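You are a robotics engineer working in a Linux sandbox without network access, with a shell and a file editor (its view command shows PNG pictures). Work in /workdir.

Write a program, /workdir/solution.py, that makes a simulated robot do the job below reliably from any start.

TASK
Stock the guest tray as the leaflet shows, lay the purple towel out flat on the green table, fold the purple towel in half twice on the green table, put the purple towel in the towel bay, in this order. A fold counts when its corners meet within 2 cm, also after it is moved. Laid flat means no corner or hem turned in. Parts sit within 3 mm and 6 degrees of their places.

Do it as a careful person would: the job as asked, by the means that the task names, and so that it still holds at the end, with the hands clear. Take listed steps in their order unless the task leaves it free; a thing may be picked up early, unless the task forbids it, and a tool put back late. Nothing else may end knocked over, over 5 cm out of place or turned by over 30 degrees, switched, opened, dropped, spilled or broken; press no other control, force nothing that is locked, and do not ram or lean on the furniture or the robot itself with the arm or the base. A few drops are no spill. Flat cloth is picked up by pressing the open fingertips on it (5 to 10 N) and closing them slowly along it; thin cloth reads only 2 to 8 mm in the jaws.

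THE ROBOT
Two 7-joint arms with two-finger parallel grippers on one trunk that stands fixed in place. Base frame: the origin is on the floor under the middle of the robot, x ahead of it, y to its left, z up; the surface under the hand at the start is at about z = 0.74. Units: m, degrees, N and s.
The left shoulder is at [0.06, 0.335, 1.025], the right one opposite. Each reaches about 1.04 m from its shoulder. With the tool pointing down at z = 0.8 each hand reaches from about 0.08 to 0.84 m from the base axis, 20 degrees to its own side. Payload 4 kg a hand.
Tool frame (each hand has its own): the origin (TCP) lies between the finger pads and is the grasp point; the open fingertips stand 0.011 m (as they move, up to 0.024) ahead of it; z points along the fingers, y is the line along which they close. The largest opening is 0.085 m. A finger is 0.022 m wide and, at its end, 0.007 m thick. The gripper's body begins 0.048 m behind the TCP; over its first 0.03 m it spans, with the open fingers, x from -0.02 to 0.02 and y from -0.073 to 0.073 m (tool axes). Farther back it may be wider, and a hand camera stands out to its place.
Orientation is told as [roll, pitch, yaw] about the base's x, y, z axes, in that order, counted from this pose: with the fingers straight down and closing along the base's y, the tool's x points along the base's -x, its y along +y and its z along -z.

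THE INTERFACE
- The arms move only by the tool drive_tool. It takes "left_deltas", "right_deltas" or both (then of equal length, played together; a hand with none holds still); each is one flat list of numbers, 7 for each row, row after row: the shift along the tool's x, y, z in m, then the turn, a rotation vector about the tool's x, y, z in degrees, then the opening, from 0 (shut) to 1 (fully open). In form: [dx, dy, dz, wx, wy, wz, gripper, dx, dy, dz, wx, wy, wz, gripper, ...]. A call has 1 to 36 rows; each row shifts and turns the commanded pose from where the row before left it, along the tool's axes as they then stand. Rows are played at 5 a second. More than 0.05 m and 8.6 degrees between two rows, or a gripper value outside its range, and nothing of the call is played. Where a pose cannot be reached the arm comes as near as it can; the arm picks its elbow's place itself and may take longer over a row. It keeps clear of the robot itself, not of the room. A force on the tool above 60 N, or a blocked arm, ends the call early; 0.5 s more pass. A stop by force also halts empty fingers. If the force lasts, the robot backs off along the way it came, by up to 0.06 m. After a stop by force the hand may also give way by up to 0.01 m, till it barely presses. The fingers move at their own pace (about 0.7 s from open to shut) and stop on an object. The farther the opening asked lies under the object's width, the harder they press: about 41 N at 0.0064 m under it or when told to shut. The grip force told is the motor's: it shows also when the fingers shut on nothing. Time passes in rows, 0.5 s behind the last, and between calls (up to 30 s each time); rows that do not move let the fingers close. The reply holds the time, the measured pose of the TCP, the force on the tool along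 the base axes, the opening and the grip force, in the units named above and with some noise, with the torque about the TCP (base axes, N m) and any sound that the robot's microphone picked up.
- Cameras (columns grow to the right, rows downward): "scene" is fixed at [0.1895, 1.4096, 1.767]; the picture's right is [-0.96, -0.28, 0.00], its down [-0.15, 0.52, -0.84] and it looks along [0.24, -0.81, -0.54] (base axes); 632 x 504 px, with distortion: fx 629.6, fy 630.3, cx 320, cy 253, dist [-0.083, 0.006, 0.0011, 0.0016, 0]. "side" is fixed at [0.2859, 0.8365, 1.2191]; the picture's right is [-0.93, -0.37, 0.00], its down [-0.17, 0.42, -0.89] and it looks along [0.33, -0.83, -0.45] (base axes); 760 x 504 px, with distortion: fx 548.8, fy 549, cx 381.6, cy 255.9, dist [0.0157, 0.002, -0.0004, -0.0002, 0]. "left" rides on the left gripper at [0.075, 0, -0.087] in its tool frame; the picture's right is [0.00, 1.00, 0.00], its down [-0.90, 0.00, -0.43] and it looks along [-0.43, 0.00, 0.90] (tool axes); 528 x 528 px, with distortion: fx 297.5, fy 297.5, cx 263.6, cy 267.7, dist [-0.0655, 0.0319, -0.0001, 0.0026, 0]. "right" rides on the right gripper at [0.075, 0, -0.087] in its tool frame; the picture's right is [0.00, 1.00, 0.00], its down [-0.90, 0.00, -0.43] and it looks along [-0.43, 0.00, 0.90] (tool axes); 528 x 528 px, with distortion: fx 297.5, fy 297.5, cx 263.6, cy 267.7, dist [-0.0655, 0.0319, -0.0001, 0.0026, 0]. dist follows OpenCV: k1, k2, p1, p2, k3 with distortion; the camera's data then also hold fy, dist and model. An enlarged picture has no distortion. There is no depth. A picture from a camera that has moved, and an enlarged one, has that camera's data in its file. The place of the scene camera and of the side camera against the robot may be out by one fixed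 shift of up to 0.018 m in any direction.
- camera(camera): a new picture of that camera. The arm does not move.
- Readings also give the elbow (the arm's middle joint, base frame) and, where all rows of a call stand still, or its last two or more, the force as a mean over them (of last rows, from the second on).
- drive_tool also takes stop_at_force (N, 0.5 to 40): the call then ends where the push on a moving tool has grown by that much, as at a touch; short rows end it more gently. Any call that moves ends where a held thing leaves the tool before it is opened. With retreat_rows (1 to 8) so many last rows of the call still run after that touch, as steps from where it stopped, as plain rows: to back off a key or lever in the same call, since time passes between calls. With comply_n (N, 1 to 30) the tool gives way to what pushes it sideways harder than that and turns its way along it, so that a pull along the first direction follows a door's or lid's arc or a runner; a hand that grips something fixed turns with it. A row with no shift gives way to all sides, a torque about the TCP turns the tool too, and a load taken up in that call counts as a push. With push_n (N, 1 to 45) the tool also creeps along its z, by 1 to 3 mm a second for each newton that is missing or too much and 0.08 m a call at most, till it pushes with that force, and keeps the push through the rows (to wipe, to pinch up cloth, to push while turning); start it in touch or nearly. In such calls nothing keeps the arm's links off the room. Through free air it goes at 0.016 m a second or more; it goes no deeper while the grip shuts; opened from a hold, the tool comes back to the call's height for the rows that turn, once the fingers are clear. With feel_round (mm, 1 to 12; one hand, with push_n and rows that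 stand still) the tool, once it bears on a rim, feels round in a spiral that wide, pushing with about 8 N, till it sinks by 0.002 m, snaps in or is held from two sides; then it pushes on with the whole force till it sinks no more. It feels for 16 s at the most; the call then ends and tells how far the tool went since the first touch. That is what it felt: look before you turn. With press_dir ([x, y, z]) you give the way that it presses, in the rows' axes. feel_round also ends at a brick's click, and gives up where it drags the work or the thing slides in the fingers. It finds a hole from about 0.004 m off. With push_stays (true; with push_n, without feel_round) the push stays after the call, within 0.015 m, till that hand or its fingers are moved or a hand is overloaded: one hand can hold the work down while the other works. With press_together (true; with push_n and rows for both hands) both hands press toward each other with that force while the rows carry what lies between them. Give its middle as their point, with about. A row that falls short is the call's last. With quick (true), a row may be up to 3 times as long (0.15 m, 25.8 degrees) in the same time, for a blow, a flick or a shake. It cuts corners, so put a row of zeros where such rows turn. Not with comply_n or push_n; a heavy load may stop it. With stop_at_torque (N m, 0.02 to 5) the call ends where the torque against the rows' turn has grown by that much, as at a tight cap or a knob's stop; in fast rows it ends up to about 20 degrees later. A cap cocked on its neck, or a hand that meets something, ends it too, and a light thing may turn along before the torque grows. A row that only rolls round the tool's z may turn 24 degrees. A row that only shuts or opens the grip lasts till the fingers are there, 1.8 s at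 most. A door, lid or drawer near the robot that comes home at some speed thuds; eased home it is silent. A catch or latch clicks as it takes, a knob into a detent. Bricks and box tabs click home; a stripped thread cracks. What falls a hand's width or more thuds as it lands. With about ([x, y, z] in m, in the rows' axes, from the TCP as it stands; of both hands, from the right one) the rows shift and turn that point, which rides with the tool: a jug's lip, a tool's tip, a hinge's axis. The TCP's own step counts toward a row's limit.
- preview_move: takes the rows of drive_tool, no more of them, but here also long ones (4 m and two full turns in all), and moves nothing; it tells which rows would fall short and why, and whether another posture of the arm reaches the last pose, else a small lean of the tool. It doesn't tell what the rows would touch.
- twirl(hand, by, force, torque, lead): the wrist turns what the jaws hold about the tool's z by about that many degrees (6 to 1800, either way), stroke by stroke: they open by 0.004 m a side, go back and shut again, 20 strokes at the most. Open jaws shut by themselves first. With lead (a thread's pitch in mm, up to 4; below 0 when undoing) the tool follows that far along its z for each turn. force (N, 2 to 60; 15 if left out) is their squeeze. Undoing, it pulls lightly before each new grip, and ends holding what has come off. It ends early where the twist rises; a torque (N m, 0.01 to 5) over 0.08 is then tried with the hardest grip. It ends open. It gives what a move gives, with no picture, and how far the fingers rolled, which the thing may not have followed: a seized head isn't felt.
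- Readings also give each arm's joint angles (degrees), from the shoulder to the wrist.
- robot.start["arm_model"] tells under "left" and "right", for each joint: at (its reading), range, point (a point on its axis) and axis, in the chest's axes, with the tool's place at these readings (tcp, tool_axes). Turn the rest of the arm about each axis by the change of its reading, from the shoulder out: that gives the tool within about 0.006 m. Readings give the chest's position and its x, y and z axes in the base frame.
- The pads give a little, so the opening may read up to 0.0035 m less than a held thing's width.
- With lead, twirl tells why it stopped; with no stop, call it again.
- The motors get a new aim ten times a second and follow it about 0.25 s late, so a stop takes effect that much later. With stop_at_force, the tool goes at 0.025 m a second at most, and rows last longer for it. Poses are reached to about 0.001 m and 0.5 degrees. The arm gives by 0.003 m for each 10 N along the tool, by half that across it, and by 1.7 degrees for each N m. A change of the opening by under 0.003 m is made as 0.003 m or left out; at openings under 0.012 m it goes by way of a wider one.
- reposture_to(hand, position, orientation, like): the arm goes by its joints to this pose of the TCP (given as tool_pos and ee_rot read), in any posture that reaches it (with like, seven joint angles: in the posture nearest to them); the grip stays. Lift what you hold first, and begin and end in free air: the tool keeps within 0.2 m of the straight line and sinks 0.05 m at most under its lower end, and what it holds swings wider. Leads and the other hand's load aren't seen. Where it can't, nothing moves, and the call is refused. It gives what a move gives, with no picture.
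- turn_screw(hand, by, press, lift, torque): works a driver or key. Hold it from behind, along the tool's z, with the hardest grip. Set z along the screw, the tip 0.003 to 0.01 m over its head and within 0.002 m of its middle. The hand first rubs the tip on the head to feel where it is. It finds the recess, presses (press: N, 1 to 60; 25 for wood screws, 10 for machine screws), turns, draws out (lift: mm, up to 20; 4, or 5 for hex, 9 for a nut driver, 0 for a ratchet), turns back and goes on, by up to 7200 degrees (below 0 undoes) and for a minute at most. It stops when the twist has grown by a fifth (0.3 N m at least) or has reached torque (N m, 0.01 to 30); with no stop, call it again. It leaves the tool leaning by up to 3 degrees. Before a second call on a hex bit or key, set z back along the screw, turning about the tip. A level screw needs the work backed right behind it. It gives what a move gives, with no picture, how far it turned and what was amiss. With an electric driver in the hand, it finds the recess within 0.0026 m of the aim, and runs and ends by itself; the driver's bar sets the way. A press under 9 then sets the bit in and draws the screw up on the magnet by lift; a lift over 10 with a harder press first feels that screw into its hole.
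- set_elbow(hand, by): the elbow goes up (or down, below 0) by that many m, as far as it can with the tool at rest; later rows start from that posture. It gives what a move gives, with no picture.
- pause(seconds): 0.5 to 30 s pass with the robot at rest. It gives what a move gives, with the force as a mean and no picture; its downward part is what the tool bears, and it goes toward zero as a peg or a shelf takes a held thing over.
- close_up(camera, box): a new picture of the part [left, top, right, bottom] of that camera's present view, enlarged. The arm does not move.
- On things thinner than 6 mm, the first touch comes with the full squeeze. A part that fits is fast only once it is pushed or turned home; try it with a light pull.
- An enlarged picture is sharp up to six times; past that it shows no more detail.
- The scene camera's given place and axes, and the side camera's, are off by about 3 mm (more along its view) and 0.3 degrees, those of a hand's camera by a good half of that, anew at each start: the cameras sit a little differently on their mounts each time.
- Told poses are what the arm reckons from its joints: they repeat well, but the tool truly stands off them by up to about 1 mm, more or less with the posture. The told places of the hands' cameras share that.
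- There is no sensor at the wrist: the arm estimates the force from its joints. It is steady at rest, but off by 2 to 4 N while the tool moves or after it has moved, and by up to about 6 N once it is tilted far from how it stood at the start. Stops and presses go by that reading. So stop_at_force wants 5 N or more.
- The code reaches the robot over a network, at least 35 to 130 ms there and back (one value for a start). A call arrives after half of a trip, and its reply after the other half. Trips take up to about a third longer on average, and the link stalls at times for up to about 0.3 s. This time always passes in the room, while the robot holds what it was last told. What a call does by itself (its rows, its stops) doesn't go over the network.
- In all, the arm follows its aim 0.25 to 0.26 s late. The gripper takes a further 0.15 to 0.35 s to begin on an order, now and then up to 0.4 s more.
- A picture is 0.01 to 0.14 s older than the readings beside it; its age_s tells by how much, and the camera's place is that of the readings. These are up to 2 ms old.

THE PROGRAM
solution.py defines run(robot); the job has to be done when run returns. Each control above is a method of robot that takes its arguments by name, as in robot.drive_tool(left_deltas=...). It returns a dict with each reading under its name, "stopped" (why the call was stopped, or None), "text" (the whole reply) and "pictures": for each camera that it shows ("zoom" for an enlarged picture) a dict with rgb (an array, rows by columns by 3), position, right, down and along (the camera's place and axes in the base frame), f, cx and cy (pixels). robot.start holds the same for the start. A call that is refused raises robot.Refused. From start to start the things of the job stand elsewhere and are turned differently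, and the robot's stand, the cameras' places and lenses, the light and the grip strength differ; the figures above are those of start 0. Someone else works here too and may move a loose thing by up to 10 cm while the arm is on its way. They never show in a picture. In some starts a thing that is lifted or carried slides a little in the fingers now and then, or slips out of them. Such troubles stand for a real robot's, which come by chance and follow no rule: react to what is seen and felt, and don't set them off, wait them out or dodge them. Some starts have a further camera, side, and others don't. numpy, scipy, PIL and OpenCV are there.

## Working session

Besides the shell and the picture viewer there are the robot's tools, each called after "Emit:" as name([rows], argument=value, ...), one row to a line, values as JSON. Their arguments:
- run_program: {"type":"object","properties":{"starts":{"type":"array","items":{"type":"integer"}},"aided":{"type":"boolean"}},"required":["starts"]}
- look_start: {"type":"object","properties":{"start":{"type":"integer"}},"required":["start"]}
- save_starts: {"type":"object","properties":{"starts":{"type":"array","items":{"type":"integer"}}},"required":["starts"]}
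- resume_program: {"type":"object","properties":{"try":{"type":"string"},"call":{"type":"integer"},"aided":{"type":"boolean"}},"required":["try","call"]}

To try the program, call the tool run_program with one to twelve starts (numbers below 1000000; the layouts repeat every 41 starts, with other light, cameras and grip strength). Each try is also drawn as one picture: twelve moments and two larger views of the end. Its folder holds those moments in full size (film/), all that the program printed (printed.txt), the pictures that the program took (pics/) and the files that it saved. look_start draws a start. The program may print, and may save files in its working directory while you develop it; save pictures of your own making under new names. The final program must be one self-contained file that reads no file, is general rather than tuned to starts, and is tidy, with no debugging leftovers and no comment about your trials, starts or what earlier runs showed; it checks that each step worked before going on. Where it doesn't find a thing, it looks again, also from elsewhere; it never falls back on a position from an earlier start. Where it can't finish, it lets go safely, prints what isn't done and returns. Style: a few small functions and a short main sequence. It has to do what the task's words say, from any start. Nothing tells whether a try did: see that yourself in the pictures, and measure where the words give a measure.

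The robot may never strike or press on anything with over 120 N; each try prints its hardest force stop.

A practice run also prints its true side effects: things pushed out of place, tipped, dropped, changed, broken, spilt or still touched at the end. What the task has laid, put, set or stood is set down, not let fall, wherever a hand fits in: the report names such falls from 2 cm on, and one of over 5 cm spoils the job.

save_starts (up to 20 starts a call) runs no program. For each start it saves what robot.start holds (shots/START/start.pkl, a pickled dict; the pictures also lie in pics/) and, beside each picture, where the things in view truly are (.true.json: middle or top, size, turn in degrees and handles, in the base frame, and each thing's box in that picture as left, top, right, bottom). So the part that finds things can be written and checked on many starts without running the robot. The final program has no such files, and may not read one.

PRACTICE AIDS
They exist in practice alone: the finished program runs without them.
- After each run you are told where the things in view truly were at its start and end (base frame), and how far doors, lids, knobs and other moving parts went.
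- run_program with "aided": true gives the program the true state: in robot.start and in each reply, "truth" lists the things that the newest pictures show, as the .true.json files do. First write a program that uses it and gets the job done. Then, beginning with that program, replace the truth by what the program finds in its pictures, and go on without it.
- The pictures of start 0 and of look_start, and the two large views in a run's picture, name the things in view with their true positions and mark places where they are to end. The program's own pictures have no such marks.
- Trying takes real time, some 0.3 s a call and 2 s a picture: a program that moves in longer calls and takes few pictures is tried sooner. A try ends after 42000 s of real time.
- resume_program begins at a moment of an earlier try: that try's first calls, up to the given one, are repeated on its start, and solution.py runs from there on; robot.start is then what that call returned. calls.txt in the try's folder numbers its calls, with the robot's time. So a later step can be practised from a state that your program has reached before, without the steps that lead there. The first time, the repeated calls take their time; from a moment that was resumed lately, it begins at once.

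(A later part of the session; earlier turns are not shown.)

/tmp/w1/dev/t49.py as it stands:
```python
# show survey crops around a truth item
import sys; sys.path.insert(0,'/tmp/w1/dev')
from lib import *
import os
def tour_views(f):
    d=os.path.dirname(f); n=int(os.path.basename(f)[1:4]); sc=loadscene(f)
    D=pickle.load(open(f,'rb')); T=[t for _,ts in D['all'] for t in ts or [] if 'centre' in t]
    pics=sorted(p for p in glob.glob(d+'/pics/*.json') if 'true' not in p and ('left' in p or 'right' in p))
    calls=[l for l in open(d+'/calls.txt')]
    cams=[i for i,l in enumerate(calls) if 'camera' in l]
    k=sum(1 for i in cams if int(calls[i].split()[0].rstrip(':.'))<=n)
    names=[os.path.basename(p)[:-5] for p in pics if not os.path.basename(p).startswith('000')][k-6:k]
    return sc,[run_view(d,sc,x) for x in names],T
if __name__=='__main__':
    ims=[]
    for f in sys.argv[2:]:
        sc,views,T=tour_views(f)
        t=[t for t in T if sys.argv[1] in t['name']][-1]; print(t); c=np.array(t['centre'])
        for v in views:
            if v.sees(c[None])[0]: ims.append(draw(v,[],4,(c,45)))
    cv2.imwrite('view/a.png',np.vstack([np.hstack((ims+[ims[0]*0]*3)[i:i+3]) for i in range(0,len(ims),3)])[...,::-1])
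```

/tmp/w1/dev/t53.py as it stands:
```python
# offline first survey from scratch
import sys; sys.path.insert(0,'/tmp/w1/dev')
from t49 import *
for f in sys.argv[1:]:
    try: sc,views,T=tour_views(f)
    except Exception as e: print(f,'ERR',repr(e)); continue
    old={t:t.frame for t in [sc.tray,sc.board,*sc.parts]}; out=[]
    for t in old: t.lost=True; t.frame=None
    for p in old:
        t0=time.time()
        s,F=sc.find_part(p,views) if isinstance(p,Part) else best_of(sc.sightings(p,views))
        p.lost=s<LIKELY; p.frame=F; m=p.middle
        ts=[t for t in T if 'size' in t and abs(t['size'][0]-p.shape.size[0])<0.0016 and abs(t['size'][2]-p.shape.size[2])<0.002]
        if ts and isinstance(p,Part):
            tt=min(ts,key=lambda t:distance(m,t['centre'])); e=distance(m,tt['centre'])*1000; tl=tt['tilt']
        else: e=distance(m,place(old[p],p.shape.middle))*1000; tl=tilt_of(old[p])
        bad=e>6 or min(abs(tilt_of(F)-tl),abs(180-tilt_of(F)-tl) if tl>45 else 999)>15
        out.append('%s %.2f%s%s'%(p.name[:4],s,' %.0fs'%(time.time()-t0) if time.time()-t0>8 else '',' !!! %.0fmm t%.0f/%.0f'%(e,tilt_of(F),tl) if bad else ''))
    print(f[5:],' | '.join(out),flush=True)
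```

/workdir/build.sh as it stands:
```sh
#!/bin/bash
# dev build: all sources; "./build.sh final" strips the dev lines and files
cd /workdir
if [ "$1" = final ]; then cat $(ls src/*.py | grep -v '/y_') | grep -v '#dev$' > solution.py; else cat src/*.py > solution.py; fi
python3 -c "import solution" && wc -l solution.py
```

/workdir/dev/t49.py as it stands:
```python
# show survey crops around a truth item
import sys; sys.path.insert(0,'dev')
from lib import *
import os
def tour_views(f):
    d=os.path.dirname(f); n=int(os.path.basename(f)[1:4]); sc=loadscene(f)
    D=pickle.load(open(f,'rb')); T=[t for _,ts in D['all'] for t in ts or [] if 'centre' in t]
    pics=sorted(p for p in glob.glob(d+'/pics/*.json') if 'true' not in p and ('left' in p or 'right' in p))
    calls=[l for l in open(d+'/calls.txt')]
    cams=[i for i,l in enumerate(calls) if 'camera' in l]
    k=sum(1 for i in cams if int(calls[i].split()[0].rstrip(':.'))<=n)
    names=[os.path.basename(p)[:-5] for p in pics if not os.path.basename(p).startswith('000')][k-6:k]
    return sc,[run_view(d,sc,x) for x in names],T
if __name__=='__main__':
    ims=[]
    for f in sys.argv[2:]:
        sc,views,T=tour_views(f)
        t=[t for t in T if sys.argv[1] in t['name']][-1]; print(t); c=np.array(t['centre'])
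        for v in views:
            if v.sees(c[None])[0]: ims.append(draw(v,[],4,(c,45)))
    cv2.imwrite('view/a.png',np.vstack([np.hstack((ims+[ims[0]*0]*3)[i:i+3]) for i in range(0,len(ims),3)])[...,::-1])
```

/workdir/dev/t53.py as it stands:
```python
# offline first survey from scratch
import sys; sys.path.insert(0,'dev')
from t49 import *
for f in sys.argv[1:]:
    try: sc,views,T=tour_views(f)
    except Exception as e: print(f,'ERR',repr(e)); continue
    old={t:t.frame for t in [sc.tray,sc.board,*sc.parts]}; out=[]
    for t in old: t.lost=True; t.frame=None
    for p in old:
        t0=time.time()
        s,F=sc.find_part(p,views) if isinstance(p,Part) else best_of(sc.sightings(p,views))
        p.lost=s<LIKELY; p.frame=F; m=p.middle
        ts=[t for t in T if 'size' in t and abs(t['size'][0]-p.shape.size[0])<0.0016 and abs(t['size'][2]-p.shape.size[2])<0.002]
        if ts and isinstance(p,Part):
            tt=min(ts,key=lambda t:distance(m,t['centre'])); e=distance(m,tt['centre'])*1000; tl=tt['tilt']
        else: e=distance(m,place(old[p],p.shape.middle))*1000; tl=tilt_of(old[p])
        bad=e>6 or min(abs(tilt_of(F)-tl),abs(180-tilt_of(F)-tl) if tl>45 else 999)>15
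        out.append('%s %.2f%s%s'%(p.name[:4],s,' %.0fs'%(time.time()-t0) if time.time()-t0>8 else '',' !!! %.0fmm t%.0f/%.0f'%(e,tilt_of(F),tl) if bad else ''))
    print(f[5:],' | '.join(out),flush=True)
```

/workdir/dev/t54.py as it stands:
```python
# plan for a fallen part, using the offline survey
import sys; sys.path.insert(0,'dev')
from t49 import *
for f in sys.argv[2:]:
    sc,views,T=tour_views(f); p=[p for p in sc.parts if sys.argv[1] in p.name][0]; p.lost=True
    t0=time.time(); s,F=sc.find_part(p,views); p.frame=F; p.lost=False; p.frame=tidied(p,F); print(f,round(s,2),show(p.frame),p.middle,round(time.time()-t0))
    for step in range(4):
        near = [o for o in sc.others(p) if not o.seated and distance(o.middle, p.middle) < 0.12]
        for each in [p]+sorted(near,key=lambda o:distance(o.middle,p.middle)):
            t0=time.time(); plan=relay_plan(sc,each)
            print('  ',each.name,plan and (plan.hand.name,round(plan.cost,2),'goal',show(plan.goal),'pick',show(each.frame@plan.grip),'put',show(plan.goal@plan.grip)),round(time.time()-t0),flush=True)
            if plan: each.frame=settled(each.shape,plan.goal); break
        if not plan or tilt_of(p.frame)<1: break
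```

```bash
cd /workdir && cat src/h_towel.py
```

```text
# ---------------------------------------------------------------- the towel

SIDE, LAYER = 0.317, 0.006
BITE = 0.05  # how far the jaws are open when they come down on an edge
OUTSIDE = 0.004  # how far outside an edge the outer finger comes down
FLAP = 0.045  # how far a pinched edge unrolls when it is let go
SKEWS = (0.015, 0.001)  # how far the left and the right corner are led to the right in the first fold
LAYING_LEANS = sorted((max(along - 10, 2 * (10 - along)) + 3 * abs(across), along, across)
                      for along in range(-20, 41, 5) for across in range(-18, 19, 6))
PACKET = Shape([prism(175, 100, 0, 0, 120)], [], None, 180)  # the folded towel, hanging from the jaws


@dataclass
class Outline:
    """The towel from above. Its corners run far left, near left, near right, far right."""
    corners: np.ndarray
    area: float
    rim: np.ndarray

    @property
    def middle(self):
        return self.corners.mean(0)

    @property
    def lengths(self):
        return np.linalg.norm(self.corners - np.roll(self.corners, -1, axis=0), axis=1)

    def ends(self, side):
        return self.corners[side % 4], self.corners[(side + 1) % 4]

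    def outward(self, side):
        first, last = self.ends(side)
        return np.cross(unit(last - first), Z)

    def edge(self, point, outward):
        """How far out the towel reaches on a finger's breadth, along the line through a point."""
        near = self.rim[abs((self.rim - point) @ np.cross(Z, outward)) < 0.011]
        return point + outward * ((near - point) @ outward).max()

    def shown_in(self, view, height):
        """Whether the towel still ends here, as far as the view tells."""
        inward = 0.012 * unit(self.middle - self.rim)
        inside, outside = self.rim + Z * height + inward, self.rim + Z * height - inward
        purple = view.coloured(TOWEL_COLOUR)
        agree = (sample(purple, view.project(inside)) - sample(purple, view.project(outside)))[view.sees(inside) & view.sees(outside)]
        note('shown', len(agree), round(float(agree.mean()), 2))  #dev
        return agree.sum() >= 0.6 * len(agree)

    def measures(self, depth, width, tolerance):
        """Whether it is a full rectangle of this size."""
        diagonals = np.linalg.norm(self.corners[:2] - self.corners[2:], axis=1)
        return (abs(self.lengths - (depth, width, depth, width)).max() < tolerance and np.ptp(diagonals) < 2 * tolerance
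                and abs(self.area - depth * width) < tolerance * (depth + width))


LEFT, NEAR, RIGHT, FAR = range(4)


@dataclass
class Pinch:
    """One hand's hold on an edge of the towel: the outer finger comes down beside it, the inner one on it."""
    hand: Hand
    edge: np.ndarray
    outward: np.ndarray
    sense: int  # on which side the hand's camera is
    width: float
    layers: int = 1

    def tool(self, tips, outward=None, tilt=0):
        """The pose with the shut fingertips at this point."""
        outward = self.outward if outward is None else outward
        return backed(tool_pose(tips, heading(outward) + 90 * self.sense, np.cross(Z, outward) * tilt), tip_ahead(0))

    @property
    def flap(self):
        """How much of the towel comes into the jaws."""
        return self.width - OUTSIDE

    def closing(self, width):
        """The pose at this opening with the inner finger on its spot and the outer one low over the table."""
        tilt = np.radians(5 * self.layers)
        tilt = min(tilt, 0.003 * self.layers / max(width, 0.001))
        inner = self.edge - self.outward * self.flap + Z * (0.0035 * self.layers)
        middle = inner + (self.outward * np.cos(tilt) - Z * np.sin(tilt)) * width / 2
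        return backed(self.tool(middle, tilt=np.degrees(tilt)), tip_ahead(width) - tip_ahead(0))

    @property
    def start(self):
        return self.closing(self.width)


def sharpened(corner, neighbours, rim):
    """Where the two edges meet that run from a rounded corner toward its neighbours."""
    normals, offsets = [], []
    for neighbour in neighbours:
        along = unit(neighbour - corner)
        ahead, aside = (rim - corner) @ along, (rim - corner) @ (-along[1], along[0])
        near = rim[(0.008 < ahead) & (ahead < 0.045) & (abs(aside) < 0.007)]
        if len(near) < 10:
            return corner
        normals.append(np.linalg.svd(near - near.mean(0))[2][1])
        offsets.append(normals[-1] @ near.mean(0))
    meeting = np.linalg.lstsq(normals, offsets, rcond=None)[0]
    return meeting if distance(meeting, corner) < 0.008 else corner


def trace(scene, views, height):
    """The outline, in these views, of the towel with its edges at this height."""
    steps = np.arange(-0.3, 0.3, 0.001)
    points = GRID[scene.towel].mean(0) + steps[:, None, None] * X + steps[:, None] * Y + height * Z
    patch = largest(overhead(views, [view.coloured(TOWEL_COLOUR) for view in views], points) > 0.6)
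    if patch.sum() < 5000:
        raise Trouble('the towel is not to be seen')
    patch = ndimage.binary_fill_holes(patch)
    rim = points[ndimage.binary_dilation(patch) & ~patch][:, :2]
    hull = cv2.approxPolyDP(cv2.convexHull(np.float32(rim)), 0.001, True)[:, 0]
    rough = np.array(max(itertools.combinations(hull, 4), key=lambda four: cv2.contourArea(np.array(four))), float)
    rough = np.roll(rough, -rough.sum(1).argmax(), axis=0)
    corners = [sharpened(rough[i], rough[[i - 1, i - 3]], rim) for i in range(4)]
    return Outline(np.insert(corners, 2, TABLE, axis=1), patch.sum() * 1e-6, np.insert(rim, 2, TABLE, axis=1))


def look_at_towel(scene, layers):
    """Look down on the towel with both cameras."""
    for _ in range(2):
        if not scene.towel.any():
            raise Trouble('the towel is not to be seen')
        middle = GRID[scene.towel].mean(0)
        for hand in scene.arms.hands:
            over = tool_pose(flat(middle) + (0, 0.145 * hand.side, 1.06), 90 * hand.side)
            travel(scene, hand, within_reach(hand, over), JAWS)
        scene.arms.play()
        views = [scene.look(hand) for hand in scene.arms.hands]
        scene.map_table(views)
        if scene.towel.any() and distance(GRID[scene.towel].mean(0), middle) < 0.06:
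            break
    outline = trace(scene, views, LAYER * layers)
    tnote('look', outline, views)  #dev
    return outline


def together(goals, stride=0.02):
    """Queue straight moves that the hands begin and end together."""
    rows = max(len(hand.path(hand.aim, hand.yaw, goal, stride)[0]) for hand, goal in goals.items())
    for hand, goal in goals.items():
        hand.go(goal, rows=rows)


def take(scene, pinches, outline=None):
    """Press the open fingertips down, and draw the outer finger in while the inner one holds still."""
    for pinch in pinches:
        travel(scene, pinch.hand, backed(pinch.start, 0.06), pinch.width)
    scene.arms.play()
    for pinch in pinches:
        pinch.hand.arrive()
    if outline and not outline.shown_in(scene.look(pinch.hand), LAYER * pinch.layers):
        raise Trouble('the towel is no longer where it was')
    together({pinch.hand: moved(pinch.start, 0.002 * Z) for pinch in pinches})
    scene.arms.play()
    for pinch in pinches:
        widths = pinch.width * np.clip(np.arange(13, -4, -1) / 11, 0, 1)
        offset = pinch.hand.aim @ inverse(pinch.start)
        for leading, width in zip(widths[1:], widths):
            pinch.hand.step(offset @ pinch.closing((leading + width) / 2), width)
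    scene.arms.play(push_n=7)
    tnote('pinched', [(p.hand.name, p.hand.reading('width'), p.hand.reading('force'), np.round(p.hand.aim[:3, 3], 4), round((p.edge - place(p.hand.aim, 0.024 * Z)) @ p.outward, 4), p.hand.reading('joint angles')) for p in pinches])  #dev
    if any(pinch.hand.reading('width') < min(0.0026 * pinch.layers, 0.008) for pinch in pinches):
        raise Trouble('the fingers missed the towel')


def let_go(scene, hands, *strokes):
    """Open the jaws in strokes, each a shift of the hands and an opening, and rise."""
    for hand in hands:
        for shift, width in strokes:
            start, opening = hand.aim, max(hand.opening, hand.reading('width'))
            for part in (1 / 4, 2 / 4, 3 / 4, 1, 1):
                hand.step(within_reach(hand, moved(start, shift * part)), opening + (width - opening) * part)
        for rise, stride in ((0.03, 0.01), (0.05, 0.025)):
            hand.go(within_reach(hand, moved(hand.aim, rise * Z)), stride=stride)
    scene.arms.play()
    tnote('let go')  #dev


def unroll(scene, hands, onward):
    """Let go of an edge that has been turned over: it is curled up in the jaws, and has to unroll onward."""
    let_go(scene, hands, (-0.018 * onward, 0.043), (0.045 * onward + 0.004 * Z, 0.06))


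def hem_pinches(scene, outline, side, insets, width):
    """Both hands' holds on the near or far hem, so far from its left and right end."""
    ends = sorted(outline.ends(side), key=lambda corner: -corner[1])
    along, outward = unit(ends[0] - ends[1]), outline.outward(side)
    return [Pinch(hand, outline.edge(end - along * inset * hand.side, outward), outward, hand.side * int(np.sign(outward[0])), width)
            for hand, end, inset in zip(scene.arms.hands, ends, insets)]


def flat_spot(scene):
    """The pose of the square of table where the spread towel has most room and both hands reach it."""
    free = scene.table
    for thing in (scene.tray, scene.board, scene.leaflet):
        free = free & ~thing.covers(GRID)
    room = np.minimum(ndimage.distance_transform_edt(free) * CELL, 0.035)
    room += 0.1 * np.minimum(ndimage.distance_transform_edt(~scene.tray.covers(GRID)) * CELL, 0.1)
    middles, best = GRID[::2, ::2].reshape(-1, 3), (-np.inf, None)
    square = np.array([turn(Z, yaw) @ (0.5, at, 0) for yaw in range(0, 360, 90) for at in np.arange(-0.5, 0.5, 0.1)]) * SIDE
    for yaw in range(-20, 21, 5):
        worth = on_grid(room, middles[:, None] + square @ turn(Z, yaw).T).min(1) - 1e-4 * abs(yaw) - 0.02 * middles[:, 0]
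        for hand in scene.arms.hands:
            far, near = (np.linalg.norm(flat(middles + turn(Z, yaw) @ (ahead, 0.13 * hand.side, 0) - hand.shoulder), axis=1)
                         for ahead in (0.14, -0.12))
            worth -= np.maximum(far - 0.7, 0) + np.maximum(0.29 - near, 0)
        best = max(best, (worth.max(), pose(middles[worth.argmax()], turn(Z, yaw))), key=by_score)
    note('flat spot', round(best[0], 4), show(best[1]))  #dev
    return best[1]


def draw_out(scene, outline, lift):
    """Take the near hem with both hands and draw the towel out over the table, if need be after lifting it clear."""
    spot, insets = flat_spot(scene), (0.02, 0.02) if lift else (0.06, 0.016)
    pinches = hem_pinches(scene, outline, NEAR, insets, BITE if lift else 0.047)
    take(scene, pinches)
    span = min(distance(pinches[0].edge, pinches[1].edge) + 0.01, SIDE - sum(insets) - 0.004)
    hanging = SIDE - BITE

    def carry(back, height, stride):
        tips = [(SIDE / 2 - back, (insets[1] - insets[0] + span * hand.side) / 2, height) for hand in scene.arms.hands]
        together({pinch.hand: within_reach(pinch.hand, pinch.tool(place(spot, tip), -spot[:3, 0], 90 * max(height - 0.03, 0)))
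                  for pinch, tip in zip(pinches, tips)}, stride)

    together({pinch.hand: moved(pinch.hand.aim, 0.02 * Z) for pinch in pinches}, 0.01)
    if lift:
        carry(SIDE / 2 - place(inverse(spot), outline.middle)[0], hanging + 0.03, 0.025)
        carry(-0.015, hanging + 0.03, 0.025)
        carry(-0.015, hanging + 0.01, 0.025)
        carry(hanging - 0.025, 0.03, 0.02)
    carry(hanging, 0.03, 0.012)
    carry(hanging, 0.015, 0.012)
    scene.arms.play()
    tnote('laid')  #dev
    let_go(scene, scene.arms.hands, (0 * Z, 0.05))


def lay_flat(scene):
    """Draw the towel out till it lies flat, and tell its outline."""
    for attempt in range(5):
        outline = look_at_towel(scene, 1)
        if outline.measures(SIDE, SIDE, 0.018):
            return outline
        draw_out(scene, outline, lift=attempt > 0)
    raise Trouble('the towel does not lie flat')


def turn_over(scene, pinches, targets, height):
    """Carry the pinched edge in an arc, till the fingertips stand over the targets at this height."""
    starts = [place(pinch.hand.aim, tip_ahead(0) * Z) for pinch in pinches]
    for angle in np.linspace(0, np.pi, 17)[1:]:
        part, rise = (1 - np.cos(angle)) / 2, Z * (0.105 * np.sin(angle) + height)
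        together({pinch.hand: pinch.tool(start + ((target - start) * part + rise) * angle / np.pi)
                  for pinch, start, target in zip(pinches, starts, targets)}, 0.04)
    scene.arms.play()
    tnote('turned')  #dev


def fold_toward(scene):
    """The first fold, once the towel lies flat: both hands lay the far hem on the near one.

    The upper layer goes a little to the right, since it gains on the lower one in the second fold.
    """
    outline = lay_flat(scene)
    pinches = hem_pinches(scene, outline, FAR, (0.016, 0.016), BITE)
    take(scene, pinches, outline)
    onward = outline.outward(NEAR)
    right = np.cross(Z, onward)
    targets = [corner - onward * FLAP + right * (0.016 * hand.side + skew)
               for hand, corner, skew in zip(scene.arms.hands, outline.ends(NEAR), SKEWS)]
    turn_over(scene, pinches, targets, 0.022)
    unroll(scene, scene.arms.hands, onward)


def ease(obstacles, pinch, tools):
    """How well a hand gets to these poses: clear of everything, and well within its reach."""
    points = hand_points(round(1000 * pinch.width))
    gap = min(min(obstacles.gaps(place(tool, points))[1:], default=1) for tool in tools)
    _, spans, _, _, windings = zip(*map(pinch.hand.posture, tools))
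    strain = 0.1 * max(max(spans) - 0.66, 0) + 1e-4 * max(np.abs(windings).max() - 120, 0)
    return min(gap, 0.02) - strain - sum(not pinch.hand.reaches(tool) for tool in tools)


def fold_across(scene):
    """The second fold: one hand lays the left end on the right one, so that the near corners meet."""
    outline = look_at_towel(scene, 2)
    if not outline.measures(SIDE / 2, SIDE, 0.04):
        raise Trouble('the towel is not folded in half')
    outward = np.cross(outline.outward(NEAR), Z)
    left, right = (outline.edge(corner - 0.012 * outline.outward(NEAR), outward * side)
                   for corner, side in zip(outline.ends(NEAR), (1, -1)))
    edge = outline.edge(np.mean(outline.ends(LEFT), axis=0), outward)
    target = edge - outward * ((2 * edge - left - right) @ outward - FLAP - 0.001)
    options = [Pinch(hand, edge, outward, sense, BITE, 2) for hand in scene.arms.hands for sense in (1, -1)]
    obstacles = Obstacles(scene)
    pinch = max(options, key=lambda option: ease(obstacles, option, [option.start, option.tool(target + 0.03 * Z)]))
    park(scene, pinch.hand.other)
    take(scene, [pinch], outline)
    turn_over(scene, [pinch], [target], 0.034)
    unroll(scene, [pinch.hand], -outward)


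def laying(pinch, outline, tips, outward):
    """The poses that lay the hanging towel down till the fingertips are over a point, and what their leans cost."""
    hanging = (pinch.edge - outline.edge(pinch.edge, -pinch.outward)) @ pinch.outward - pinch.flap
    yaw, way, cost = heading(outward) + 90 * pinch.sense, [], 0
    for ahead, height in [(-hanging, hanging + 0.05), (-hanging, hanging + 0.02), (-0.03, 0.045), (0, 0.02)]:
        for awkwardness, along, across in LAYING_LEANS:
            lean = along * np.cross(Z, outward) + across * outward
            tool = backed(tool_pose(tips + outward * ahead + Z * height, yaw, lean), tip_ahead(0))
            if pinch.hand.reaches(tool):
                break
        way.append(tool)
        cost += awkwardness
    return way, cost


def plan_stowing(scene, outline):
    """The best hold on the folded towel's open end, the way it then points in the bay, and the poses that lay it there."""
    hand, obstacles = scene.arms.right, Obstacles(scene)
    outward = unit(np.mean(outline.ends(RIGHT), axis=0) - np.mean(outline.ends(LEFT), axis=0))
    edge = outline.edge(outline.middle + 0.01 * outline.outward(NEAR), outward)
    options = []
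    for sense, quarter in itertools.product((1, -1), range(4)):
        pinch = Pinch(hand, edge, outward, sense, 0.078, 4)
        tips = (edge - outward * (pinch.flap - 0.008) - outline.middle) @ turn(Z, heading(outward))
        laid = scene.bay @ pose(rotation=turn(Z, 90 * quarter))
        way, leaning = laying(pinch, outline, place(laid, tips), laid[:3, 0])
        turning = abs(hand.unwound(way[0]) - hand.unwound(pinch.start))
        options.append((ease(obstacles, pinch, [pinch.start, *way]) - 2e-5 * turning - 5e-5 * leaning, pinch, laid[:3, 0], way))
    note('stow options', [round(float(o[0]), 4) for o in options], [np.int32(yaw_and_lean(t)[1] @ pose(rotation=turn(Z, heading(max(options, key=by_score)[2])))[:3, :2]).tolist() for t in max(options, key=by_score)[3]])  #dev
    return max(options, key=by_score)[1:]


def lies_in_bay(scene):
    """Look down on the bay, find the tray again, and tell whether the towel lies within the bay's walls."""
    hand, middle = scene.arms.right, scene.bay[:3, 3]
    travel(scene, hand, within_reach(hand, tool_pose(middle + 0.28 * Z, heading(middle - hand.shoulder))), JAWS).arrive()
    view = scene.look(hand)
    sight_tray(scene, view, BAY)
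    if sample(view.coloured(TOWEL_COLOUR), view.project(place(scene.bay, loop(150, 150, 40, 15)))).mean() < 0.3:
        return False
    scene.map_table([view])
    outline = trace(scene, [view], 0.02)
    tnote('stowed', outline, [view])  #dev
    note('in bay', mm(place(inverse(scene.bay), outline.rim).min(0)), mm(place(inverse(scene.bay), outline.rim).max(0)))  #dev
    if abs(place(inverse(scene.bay), outline.rim)).max() > 0.106:
        raise Trouble('the towel lies over the wall of the bay')
    return True


def stow(scene):
    """Take the folded towel by its open end, which keeps the layers together, and lay it into the bay spine first."""
    hand = scene.arms.right
    if lies_in_bay(scene):
        return
    outline = look_at_towel(scene, 4)
    if not outline.measures(SIDE / 2, SIDE / 2, 0.035):
        raise Trouble('the towel is not folded in half twice')
    pinch, onward, way = plan_stowing(scene, outline)
    park(scene, hand.other)
    take(scene, [pinch], outline)
    for tool in laying(pinch, outline, pinch.edge - pinch.outward * pinch.flap, pinch.outward)[0][::-1]:
        hand.go(tool, stride=0.018)
    hand.play()
    tnote('lifted')  #dev
    hand.load, hand.held, scene.towel = Thing('towel', PACKET), np.eye(4), np.zeros_like(scene.towel)
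    travel(scene, hand, way[0]).play()
    tnote('over')  #dev
    for tool in way[1:]:
        hand.go(tool, stride=0.015)
    hand.play()
    tnote('in')  #dev
    hand.load = None
    let_go(scene, [hand], (0.025 * onward + 0.005 * Z, 0.06))
    note('bay', show(scene.bay), 'outward', np.round(onward, 2))  #dev
    if not lies_in_bay(scene):
        raise Trouble('the towel has not reached the bay')
```

```bash
cd /workdir && (time python3 dev/t53.py runs/042_start18/s014.pkl) 2>&1 | tail -20; (time python3 dev/t54.py lid runs/042_start22/s065.pkl) 2>&1 | tail
```

```text
042_start18/s014.pkl tray 0.87 | boar 0.72 | cup 0.79 | lid 0.81 | toot 0.84 | toot 0.80 | soap 0.78 | soap 0.94 | sham 0.83 | body 0.72

real	0m9.709s
user	0m9.673s
sys	0m0.361s
runs/042_start22/s065.pkl 0.71 [374.87 174.7  773.02] yaw -6.74 tilt 142.75 [0.3665 0.1757 0.7619] 4
   lid ('left', np.float64(11.63), 'goal', '[ 356.   -104.62  766.05] yaw -53.77 tilt 142.00', 'pick', '[372.43 177.49 776.52] yaw -32.44 tilt 162.07', 'put', '[ 356.   -101.39  770.  ] yaw -90.00 tilt 172.00') 2
   lid ('right', np.float64(7.83), 'goal', '[353.02 -84.89 759.92] yaw 105.00 tilt 60.00', 'pick', '[353.51 -94.27 767.89] yaw 94.84 tilt 141.11', 'put', '[355.52 -84.61 770.42] yaw 99.62 tilt 132.73') 1

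real	0m7.183s
user	0m7.165s
sys	0m0.268s
```

```bash
cd /workdir && ls runs | grep -E '^0(3[5-9]|4)' | sed 's/_start/ /' | awk '{a[$1]=a[$1]" "$2} END {for (k in a) print k, a[k]}' | sort; ./build.sh final; grep -n 'note(\|DEV\|#dev' solution.py | head
```

```text
035  0 10 11 13 15 20 24
036  10 15 2 24 27 3 7
037  26 27 30 34 35 36 39
038  30
039  30
040  28 30 31 33 34 35 40
041  1 12 14 16 17 6 9
042  18 19 21 22 23 25 29
043  24 32 37 38 4 5 8
1909 solution.py
```

Emit:
run_program(starts=[127,128,131,155,160,161,134], aided=false)

```text
start 127: the program ran to its end; ended at 666 s after 317 calls; force stops 0; side effects: none; picture: runs/044_start127/film.png
truly, at the start (base frame, m): guest tray middle [0.621, -0.445, 0.753], turned -69.0 degrees; green rinsing cup middle [0.562, 0.339, 0.784], turned -90.0 degrees; green cup lid middle [0.472, 0.338, 0.761], turned -90.0 degrees; shampoo bottle middle [0.642, 0.224, 0.79], turned -90.0 degrees; body wash bottle middle [0.572, 0.224, 0.79], turned -90.0 degrees; white soap dish middle [0.364, 0.195, 0.754], turned -160.0 degrees; yellow soap bar middle [0.492, 0.238, 0.759], turned -90.0 degrees; toothbrush box middle [0.647, 0.359, 0.827], turned -90.0 degrees; toothbrush box middle [0.647, 0.299, 0.827], turned -90.0 degrees; purple towel middle [0.604, -0.063, 0.754], its own corners [[0.746, 0.042, 0.743], [0.507, 0.121, 0.744], [0.474, -0.17, 0.743], [0.664, -0.246, 0.758]], 63% lying open; green table top [0.72, -0.05, 0.74], turned -90.0 degrees; towel bay top [0.556, -0.47, 0.745], turned -69.0 degrees; grey parts board middle [0.527, 0.283, 0.753], turned -90.0 degrees
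truly, at the end (base frame, m): guest tray middle [0.621, -0.445, 0.753], turned -69.0 degrees; green rinsing cup middle [0.724, -0.339, 0.791], turned -116.0 degrees; green cup lid middle [0.725, -0.339, 0.836], turned -119.0 degrees; shampoo bottle middle [0.687, -0.435, 0.788], turned -69.0 degrees; body wash bottle middle [0.71, -0.492, 0.788], turned -71.0 degrees; white soap dish middle [0.662, -0.368, 0.769], turned 111.0 degrees; yellow soap bar middle [0.662, -0.367, 0.776], turned -69.0 degrees; toothbrush box middle [0.78, -0.462, 0.825], turned -69.0 degrees; toothbrush box middle [0.758, -0.406, 0.825], turned -69.0 degrees; purple towel middle [0.553, -0.469, 0.758], its own corners [[0.504, -0.57, 0.756], [0.503, -0.561, 0.766], [0.519, -0.564, 0.748], [0.514, -0.572, 0.755]], 28% lying open; green table top [0.72, -0.05, 0.74], turned -90.0 degrees; towel bay top [0.556, -0.47, 0.745], turned -69.0 degrees; grey parts board middle [0.527, 0.283, 0.753], turned -90.0 degrees

start 128: the program ran to its end; ended at 599 s after 307 calls; force stops 0; side effects: none; picture: runs/044_start128/film.png
truly, at the start (base frame, m): guest tray middle [0.642, -0.515, 0.753], turned 14.0 degrees; green rinsing cup middle [0.568, 0.348, 0.784], turned -94.0 degrees; green cup lid middle [0.478, 0.355, 0.761], turned -94.0 degrees; shampoo bottle middle [0.639, 0.227, 0.79], turned -94.0 degrees; body wash bottle middle [0.569, 0.233, 0.79], turned -94.0 degrees; white soap dish middle [0.376, 0.197, 0.755], turned 112.0 degrees; yellow soap bar middle [0.491, 0.253, 0.759], turned -94.0 degrees; toothbrush box middle [0.654, 0.362, 0.827], turned -94.0 degrees; toothbrush box middle [0.65, 0.302, 0.827], turned -94.0 degrees; purple towel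 middle [0.581, -0.08, 0.754], its own corners [[0.712, 0.039, 0.743], [0.466, 0.093, 0.744], [0.463, -0.199, 0.743], [0.659, -0.255, 0.758]], 63% lying open; green table top [0.72, -0.05, 0.74], turned -90.0 degrees; towel bay top [0.659, -0.583, 0.745], turned 14.0 degrees; grey parts board middle [0.529, 0.296, 0.753], turned -94.0 degrees
truly, at the end (base frame, m): guest tray middle [0.642, -0.514, 0.753], turned 14.0 degrees; green rinsing cup middle [0.548, -0.399, 0.791], turned -95.0 degrees; green cup lid middle [0.548, -0.399, 0.836], turned -94.0 degrees; shampoo bottle middle [0.638, -0.446, 0.788], turned 15.0 degrees; body wash bottle middle [0.699, -0.431, 0.788], turned 14.0 degrees; white soap dish middle [0.568, -0.465, 0.769], turned 15.0 degrees; yellow soap bar middle [0.568, -0.465, 0.776], turned -166.0 degrees; toothbrush box middle [0.619, -0.374, 0.825], turned -165.0 degrees; toothbrush box middle [0.677, -0.359, 0.825], turned -166.0 degrees; purple towel middle [0.657, -0.583, 0.76], its own corners [[0.563, -0.528, 0.757], [0.565, -0.53, 0.764], [0.567, -0.543, 0.748], [0.557, -0.539, 0.754]], 26% lying open; green table top [0.72, -0.05, 0.74], turned -90.0 degrees; towel bay top [0.659, -0.582, 0.745], turned 14.0 degrees; grey parts board middle [0.529, 0.296, 0.753], turned -94.0 degrees

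start 131: the program ran to its end; ended at 754 s after 378 calls; force stops 0; side effects: none; picture: runs/044_start131/film.png
truly, at the start (base frame, m): guest tray middle [0.615, -0.453, 0.753], turned -64.0 degrees; green rinsing cup middle [0.542, 0.354, 0.784], turned -84.0 degrees; green cup lid middle [0.364, 0.344, 0.761], turned -94.0 degrees; shampoo bottle middle [0.634, 0.249, 0.79], turned -84.0 degrees; body wash bottle middle [0.564, 0.241, 0.79], turned -84.0 degrees; white soap dish middle [0.399, 0.264, 0.756], turned -7.0 degrees; yellow soap bar middle [0.483, 0.247, 0.759], turned -84.0 degrees; toothbrush box middle [0.624, 0.383, 0.827], turned -84.0 degrees; toothbrush box middle [0.63, 0.324, 0.827], turned -84.0 degrees; purple towel middle [0.608, -0.025, 0.754], its own corners [[0.738, 0.095, 0.743], [0.493, 0.148, 0.744], [0.49, -0.144, 0.743], [0.687, -0.2, 0.758]], 63% lying open; green table top [0.72, -0.05, 0.74], turned -90.0 degrees; towel bay top [0.552, -0.484, 0.745], turned -64.0 degrees; grey parts board middle [0.513, 0.296, 0.753], turned -84.0 degrees
truly, at the end (base frame, m): guest tray middle [0.615, -0.453, 0.753], turned -64.0 degrees; green rinsing cup middle [0.709, -0.338, 0.791], turned -96.0 degrees; green cup lid middle [0.708, -0.338, 0.836], turned -121.0 degrees; shampoo bottle middle [0.681, -0.436, 0.788], turned -63.0 degrees; body wash bottle middle [0.708, -0.491, 0.788], turned -64.0 degrees; white soap dish middle [0.649, -0.372, 0.769], turned -64.0 degrees; yellow soap bar middle [0.648, -0.372, 0.776], turned -64.0 degrees; toothbrush box middle [0.748, -0.401, 0.825], turned -64.0 degrees; toothbrush box middle [0.773, -0.455, 0.825], turned 116.0 degrees; purple towel middle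 [0.548, -0.485, 0.758], its own corners [[0.511, -0.59, 0.758], [0.517, -0.582, 0.766], [0.518, -0.582, 0.748], [0.521, -0.593, 0.754]], 28% lying open; green table top [0.72, -0.05, 0.74], turned -90.0 degrees; towel bay top [0.552, -0.484, 0.745], turned -64.0 degrees; grey parts board middle [0.513, 0.296, 0.753], turned -84.0 degrees
truly, parts that move: brown carton left bottom flap turns from 90 (shut) to 0 (open) degrees: 0 at the start, 0 to 0 on the way, 0 at the end; brown carton front bottom flap turns from 90 (shut) to 0 (open) degrees: 0 at the start, 0 to 0 on the way, 0 at the end; brown carton back bottom flap turns from 90 (shut) to 0 (open) degrees: 0 at the start, 0 to 0 on the way, 0 at the end
Trouble: stopped in row 15 (right hand): the held thing left the tool; the commanded pose is now the measured one
Trouble: stopped in row 9 (left hand): the held thing left the tool; the commanded pose is now the measured one

start 155: the program ran to its end; ended at 741 s after 364 calls; force stops 0; side effects: none; picture: runs/044_start155/film.png
truly, at the start (base frame, m): guest tray middle [0.493, -0.419, 0.753], turned 20.0 degrees; green rinsing cup middle [0.503, 0.411, 0.784], turned -99.0 degrees; green cup lid middle [0.337, 0.44, 0.761], turned 85.0 degrees; shampoo bottle middle [0.565, 0.286, 0.79], turned -99.0 degrees; body wash bottle middle [0.495, 0.296, 0.79], turned -99.0 degrees; white soap dish middle [0.306, 0.298, 0.756], turned -124.0 degrees; yellow soap bar middle [0.418, 0.323, 0.759], turned -99.0 degrees; toothbrush box middle [0.59, 0.419, 0.827], turned -99.0 degrees; toothbrush box middle [0.581, 0.359, 0.827], turned -99.0 degrees; purple towel middle [0.488, -0.018, 0.754], its own corners [[0.629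, 0.089, 0.743], [0.389, 0.165, 0.744], [0.359, -0.125, 0.743], [0.55, -0.199, 0.758]], 62% lying open; green table top [0.67, 0.0, 0.74], turned -90.0 degrees; towel bay top [0.516, -0.485, 0.745], turned 20.0 degrees; grey parts board middle [0.46, 0.362, 0.753], turned -99.0 degrees
truly, at the end (base frame, m): guest tray middle [0.493, -0.419, 0.753], turned 20.0 degrees; green rinsing cup middle [0.389, -0.313, 0.791], turned -115.0 degrees; green cup lid middle [0.389, -0.313, 0.836], turned 26.0 degrees; shampoo bottle middle [0.483, -0.352, 0.788], turned 20.0 degrees; body wash bottle middle [0.541, -0.332, 0.788], turned 18.0 degrees; white soap dish middle [0.415, -0.376, 0.769], turned -160.0 degrees; yellow soap bar middle [0.416, -0.376, 0.776], turned -161.0 degrees; toothbrush box middle [0.512, -0.261, 0.825], turned -160.0 degrees; toothbrush box middle [0.456, -0.282, 0.825], turned -160.0 degrees; purple towel middle [0.517, -0.485, 0.758], its own corners [[0.468, -0.585, 0.757], [0.468, -0.58, 0.766], [0.469, -0.574, 0.748], [0.473, -0.584, 0.752]], 27% lying open; green table top [0.67, 0.0, 0.74], turned -90.0 degrees; towel bay top [0.516, -0.485, 0.745], turned 20.0 degrees; grey parts board middle [0.46, 0.362, 0.753], turned -99.0 degrees
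truly, parts that move: brown carton left bottom flap turns from 90 (shut) to 0 (open) degrees: 0 at the start, 0 to 0 on the way, 0 at the end; brown carton front bottom flap turns from 90 (shut) to 0 (open) degrees: 0 at the start, 0 to 0 on the way, 0 at the end; brown carton back bottom flap turns from 90 (shut) to 0 (open) degrees: 0 at the start, 0 to 0 on the way, 0 at the end
Trouble: the towel does not lie flat

start 160: the program ran to its end; ended at 646 s after 315 calls; force stops 0; side effects: none; picture: runs/044_start160/film.png
truly, at the start (base frame, m): guest tray middle [0.591, -0.457, 0.753], turned -8.0 degrees; green rinsing cup middle [0.574, 0.402, 0.784], turned -99.0 degrees; green cup lid middle [0.402, 0.416, 0.761], turned -91.0 degrees; shampoo bottle middle [0.636, 0.276, 0.79], turned -99.0 degrees; body wash bottle middle [0.567, 0.287, 0.79], turned -99.0 degrees; white soap dish middle [0.376, 0.277, 0.756], turned -89.0 degrees; yellow soap bar middle [0.49, 0.314, 0.759], turned -99.0 degrees; toothbrush box middle [0.661, 0.409, 0.827], turned -99.0 degrees; toothbrush box middle [0.652, 0.35, 0.827], turned -99.0 degrees; purple towel middle [0.53, -0.007, 0.754], its own corners [[0.679, 0.087, 0.743], [0.447, 0.183, 0.744], [0.393, -0.104, 0.743], [0.576, -0.194, 0.758]], 63% lying open; green table top [0.72, 0.0, 0.74], turned -90.0 degrees; towel bay top [0.581, -0.526, 0.745], turned -8.0 degrees; grey parts board middle [0.531, 0.353, 0.753], turned -99.0 degrees; leaflet middle [0.861, -0.103, 0.873], turned -83.0 degrees
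truly, at the end (base frame, m): guest tray middle [0.591, -0.457, 0.753], turned -8.0 degrees; green rinsing cup middle [0.55, -0.314, 0.791], turned -113.0 degrees; green cup lid middle [0.55, -0.315, 0.836], turned -100.0 degrees; shampoo bottle middle [0.615, -0.394, 0.788], turned -8.0 degrees; body wash bottle middle [0.677, -0.402, 0.788], turned -9.0 degrees; white soap dish middle [0.544, -0.383, 0.769], turned 172.0 degrees; yellow soap bar middle [0.543, -0.384, 0.776], turned -9.0 degrees; toothbrush box middle [0.623, -0.318, 0.825], turned 172.0 degrees; toothbrush box middle [0.684, -0.328, 0.825], turned 172.0 degrees; purple towel middle [0.582, -0.536, 0.759], its own corners [[0.492, -0.597, 0.758], [0.497, -0.595, 0.772], [0.5, -0.612, 0.748], [0.498, -0.599, 0.753]], 26% lying open; green table top [0.72, 0.0, 0.74], turned -90.0 degrees; towel bay top [0.581, -0.526, 0.745], turned -8.0 degrees; grey parts board middle [0.531, 0.353, 0.753], turned -99.0 degrees

start 161: the program ran to its end; ended at 708 s after 367 calls; force stops 0; side effects: none; picture: runs/044_start161/film.png
truly, at the start (base frame, m): guest tray middle [0.478, -0.4, 0.753], turned -85.0 degrees; green rinsing cup middle [0.506, 0.326, 0.784], turned -90.0 degrees; green cup lid middle [0.416, 0.326, 0.761], turned -90.0 degrees; shampoo bottle middle [0.586, 0.211, 0.79], turned -90.0 degrees; body wash bottle middle [0.322, 0.388, 0.783], turned 103.0 degrees; white soap dish middle [0.327, 0.225, 0.756], turned 54.0 degrees; yellow soap bar middle [0.436, 0.226, 0.759], turned -90.0 degrees; toothbrush box middle [0.592, 0.346, 0.827], turned -90.0 degrees; toothbrush box middle [0.591, 0.286, 0.827], turned -90.0 degrees; purple towel middle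 [0.471, -0.061, 0.754], its own corners [[0.574, 0.082, 0.743], [0.323, 0.085, 0.744], [0.379, -0.202, 0.743], [0.583, -0.217, 0.758]], 62% lying open; green table top [0.67, -0.05, 0.74], turned -90.0 degrees; towel bay top [0.408, -0.406, 0.745], turned -85.0 degrees; grey parts board middle [0.471, 0.271, 0.753], turned -90.0 degrees; leaflet middle [0.808, -0.073, 0.873], turned -97.0 degrees
truly, at the end (base frame, m): guest tray middle [0.478, -0.4, 0.753], turned -85.0 degrees; green rinsing cup middle [0.606, -0.328, 0.791], turned -142.0 degrees; green cup lid middle [0.606, -0.328, 0.836], turned -150.0 degrees; shampoo bottle middle [0.544, -0.409, 0.788], turned -86.0 degrees; body wash bottle middle [0.549, -0.47, 0.788], turned -79.0 degrees; white soap dish middle [0.539, -0.337, 0.769], turned -85.0 degrees; yellow soap bar middle [0.54, -0.337, 0.776], turned -85.0 degrees; toothbrush box middle [0.625, -0.459, 0.825], turned 95.0 degrees; toothbrush box middle [0.62, -0.4, 0.825], turned -85.0 degrees; purple towel middle [0.407, -0.411, 0.762], its own corners [[0.338, -0.488, 0.762], [0.331, -0.477, 0.78], [0.362, -0.486, 0.748], [0.339, -0.491, 0.753]], 25% lying open; green table top [0.67, -0.05, 0.74], turned -90.0 degrees; towel bay top [0.408, -0.406, 0.745], turned -85.0 degrees; grey parts board middle [0.471, 0.271, 0.753], turned -90.0 degrees
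truly, parts that move: brown carton left wall turns from 90 (shut) to 0 (open) degrees: 2 at the start, 2 to 2 on the way, 2 at the end; brown carton left bottom flap turns from 90 (shut) to 0 (open) degrees: 0 at the start, 0 to 0 on the way, 0 at the end; brown carton front bottom flap turns from 90 (shut) to 0 (open) degrees: 0 at the start, 0 to 0 on the way, 0 at the end; brown carton back wall turns from 90 (shut) to 0 (open) degrees: 178 at the start, 178 to 178 on the way, 178 at the end; brown carton back bottom flap turns from 90 (shut) to 0 (open) degrees: 0 at the start, 0 to 0 on the way, 0 at the end
Trouble: the toothbrush box does not sit in its place

start 134: the program ran to its end; ended at 683 s after 331 calls; force stops 0; side effects: none; picture: runs/044_start134/film.png
truly, at the start (base frame, m): guest tray middle [0.508, -0.523, 0.753], turned -51.0 degrees; green rinsing cup middle [0.511, 0.314, 0.784], turned -91.0 degrees; green cup lid middle [0.421, 0.315, 0.761], turned -91.0 degrees; shampoo bottle middle [0.283, 0.321, 0.755], turned -89.0 degrees; body wash bottle middle [0.519, 0.199, 0.79], turned -91.0 degrees; white soap dish middle [0.327, 0.177, 0.756], turned -108.0 degrees; yellow soap bar middle [0.44, 0.215, 0.759], turned -91.0 degrees; toothbrush box middle [0.596, 0.333, 0.827], turned -91.0 degrees; toothbrush box middle [0.595, 0.273, 0.827], turned -91.0 degrees; purple towel middle [0.489, -0.127, 0.754], its own corners [[0.636, -0.029, 0.743], [0.401, 0.061, 0.744], [0.355, -0.228, 0.743], [0.541, -0.312, 0.758]], 63% lying open; green table top [0.67, -0.1, 0.74], turned -90.0 degrees; towel bay top [0.453, -0.567, 0.745], turned -51.0 degrees; grey parts board middle [0.475, 0.259, 0.753], turned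 -91.0 degrees; leaflet middle [0.841, -0.031, 0.873], turned -98.0 degrees
truly, at the end (base frame, m): guest tray middle [0.508, -0.523, 0.753], turned -51.0 degrees; green rinsing cup middle [0.574, -0.39, 0.791], turned -100.0 degrees; green cup lid middle [0.575, -0.39, 0.836], turned -92.0 degrees; shampoo bottle middle [0.569, -0.492, 0.788], turned -50.0 degrees; body wash bottle middle [0.607, -0.541, 0.788], turned -50.0 degrees; white soap dish middle [0.523, -0.436, 0.769], turned 129.0 degrees; yellow soap bar middle [0.523, -0.436, 0.776], turned -51.0 degrees; toothbrush box middle [0.663, -0.489, 0.825], turned 129.0 degrees; toothbrush box middle [0.626, -0.443, 0.825], turned -51.0 degrees; purple towel middle [0.454, -0.565, 0.76], its own corners [[0.434, -0.673, 0.756], [0.437, -0.666, 0.764], [0.446, -0.669, 0.748], [0.433, -0.667, 0.751]], 26% lying open; green table top [0.67, -0.1, 0.74], turned -90.0 degrees; towel bay top [0.453, -0.567, 0.745], turned -51.0 degrees; grey parts board middle [0.475, 0.259, 0.753], turned -91.0 degrees
```

```bash
cd /workdir && cp solution.py final_044.py && ls runs/044_start161 runs/044_start161/pics | head -120 | tr '\n' ' '; echo; tail -50 runs/044_start161/calls.txt | cut -c1-150
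```

```text
runs/044_start161: calls.txt film film.png pics printed.txt solution.py  runs/044_start161/pics: 000_left.json 000_left.png 000_right.json 000_right.png 000_scene.json 000_scene.png 000_side.json 000_side.png 006_left.json 006_left.png 007_right.json 007_right.png 011_left.json 011_left.png 012_right.json 012_right.png 015_left.json 015_left.png 016_right.json 016_right.png 019_left.json 019_left.png 025_left.json 025_left.png 034_right.json 034_right.png 041_right.json 041_right.png 043_right.json 043_right.png 050_right.json 050_right.png 052_right.json 052_right.png 057_left.json 057_left.png 064_left.json 064_left.png 072_right.json 072_right.png 078_right.json 078_right.png 080_right.json 080_right.png 087_right.json 087_right.png 089_right.json 089_right.png 094_left.json 094_left.png 100_left.json 100_left.png 107_right.json 107_right.png 115_right.json 115_right.png 117_right.json 117_right.png 123_right.json 123_right.png 125_right.json 125_right.png 128_left.json 128_left.png 134_left.json 134_left.png 141_right.json 141_right.png 148_right.json 148_right.png 151_right.json 151_right.png 156_right.json 156_right.png 158_right.json 158_right.png 162_left.json 162_left.png 163_right.json 163_right.png 166_left.json 166_left.png 167_right.json 167_right.png 171_left.json 171_left.png 172_right.json 172_right.png 176_right.json 176_right.png 183_right.json 183_right.png 189_left.json 189_left.png 195_left.json 195_left.png 202_right.json 202_right.png 208_right.json 208_right.png 210_right.json 210_right.png 216_right.json 216_right.png 218_right.json 218_right.png 222_left.json 222_left.png 227_left.json 227_left.png 234_right.json 
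318 607.1 s camera
319 607.2 s camera
320 609.8 s drive_tool
321 610.9 s drive_tool
322 614.7 s drive_tool
323 622.5 s drive_tool
324 625.3 s drive_tool
325 629.2 s drive_tool
326 631.2 s drive_tool
327 631.3 s camera
328 631.3 s camera
329 633.8 s drive_tool
330 633.8 s camera
331 635.0 s drive_tool
332 638.7 s drive_tool
333 643.2 s drive_tool
334 648.0 s drive_tool
335 649.9 s drive_tool
336 650.0 s camera
337 650.0 s camera
338 651.3 s drive_tool
339 651.3 s camera
340 651.4 s camera
341 654.2 s drive_tool
342 657.4 s drive_tool
343 657.4 s camera
344 658.6 s drive_tool
345 662.3 s drive_tool
346 666.3 s drive_tool
347 670.2 s drive_tool
348 672.2 s drive_tool
349 672.2 s camera
350 675.5 s drive_tool
351 675.5 s camera
352 675.6 s camera
353 676.8 s drive_tool
354 676.9 s camera
355 676.9 s camera
356 679.5 s drive_tool
357 682.9 s drive_tool
358 682.9 s camera
359 684.2 s drive_tool
360 687.9 s drive_tool
361 690.9 s drive_tool
362 695.1 s drive_tool
363 697.8 s drive_tool
364 700.8 s drive_tool
365 705.9 s drive_tool
366 706.0 s camera
367 708.1 s drive_tool
```

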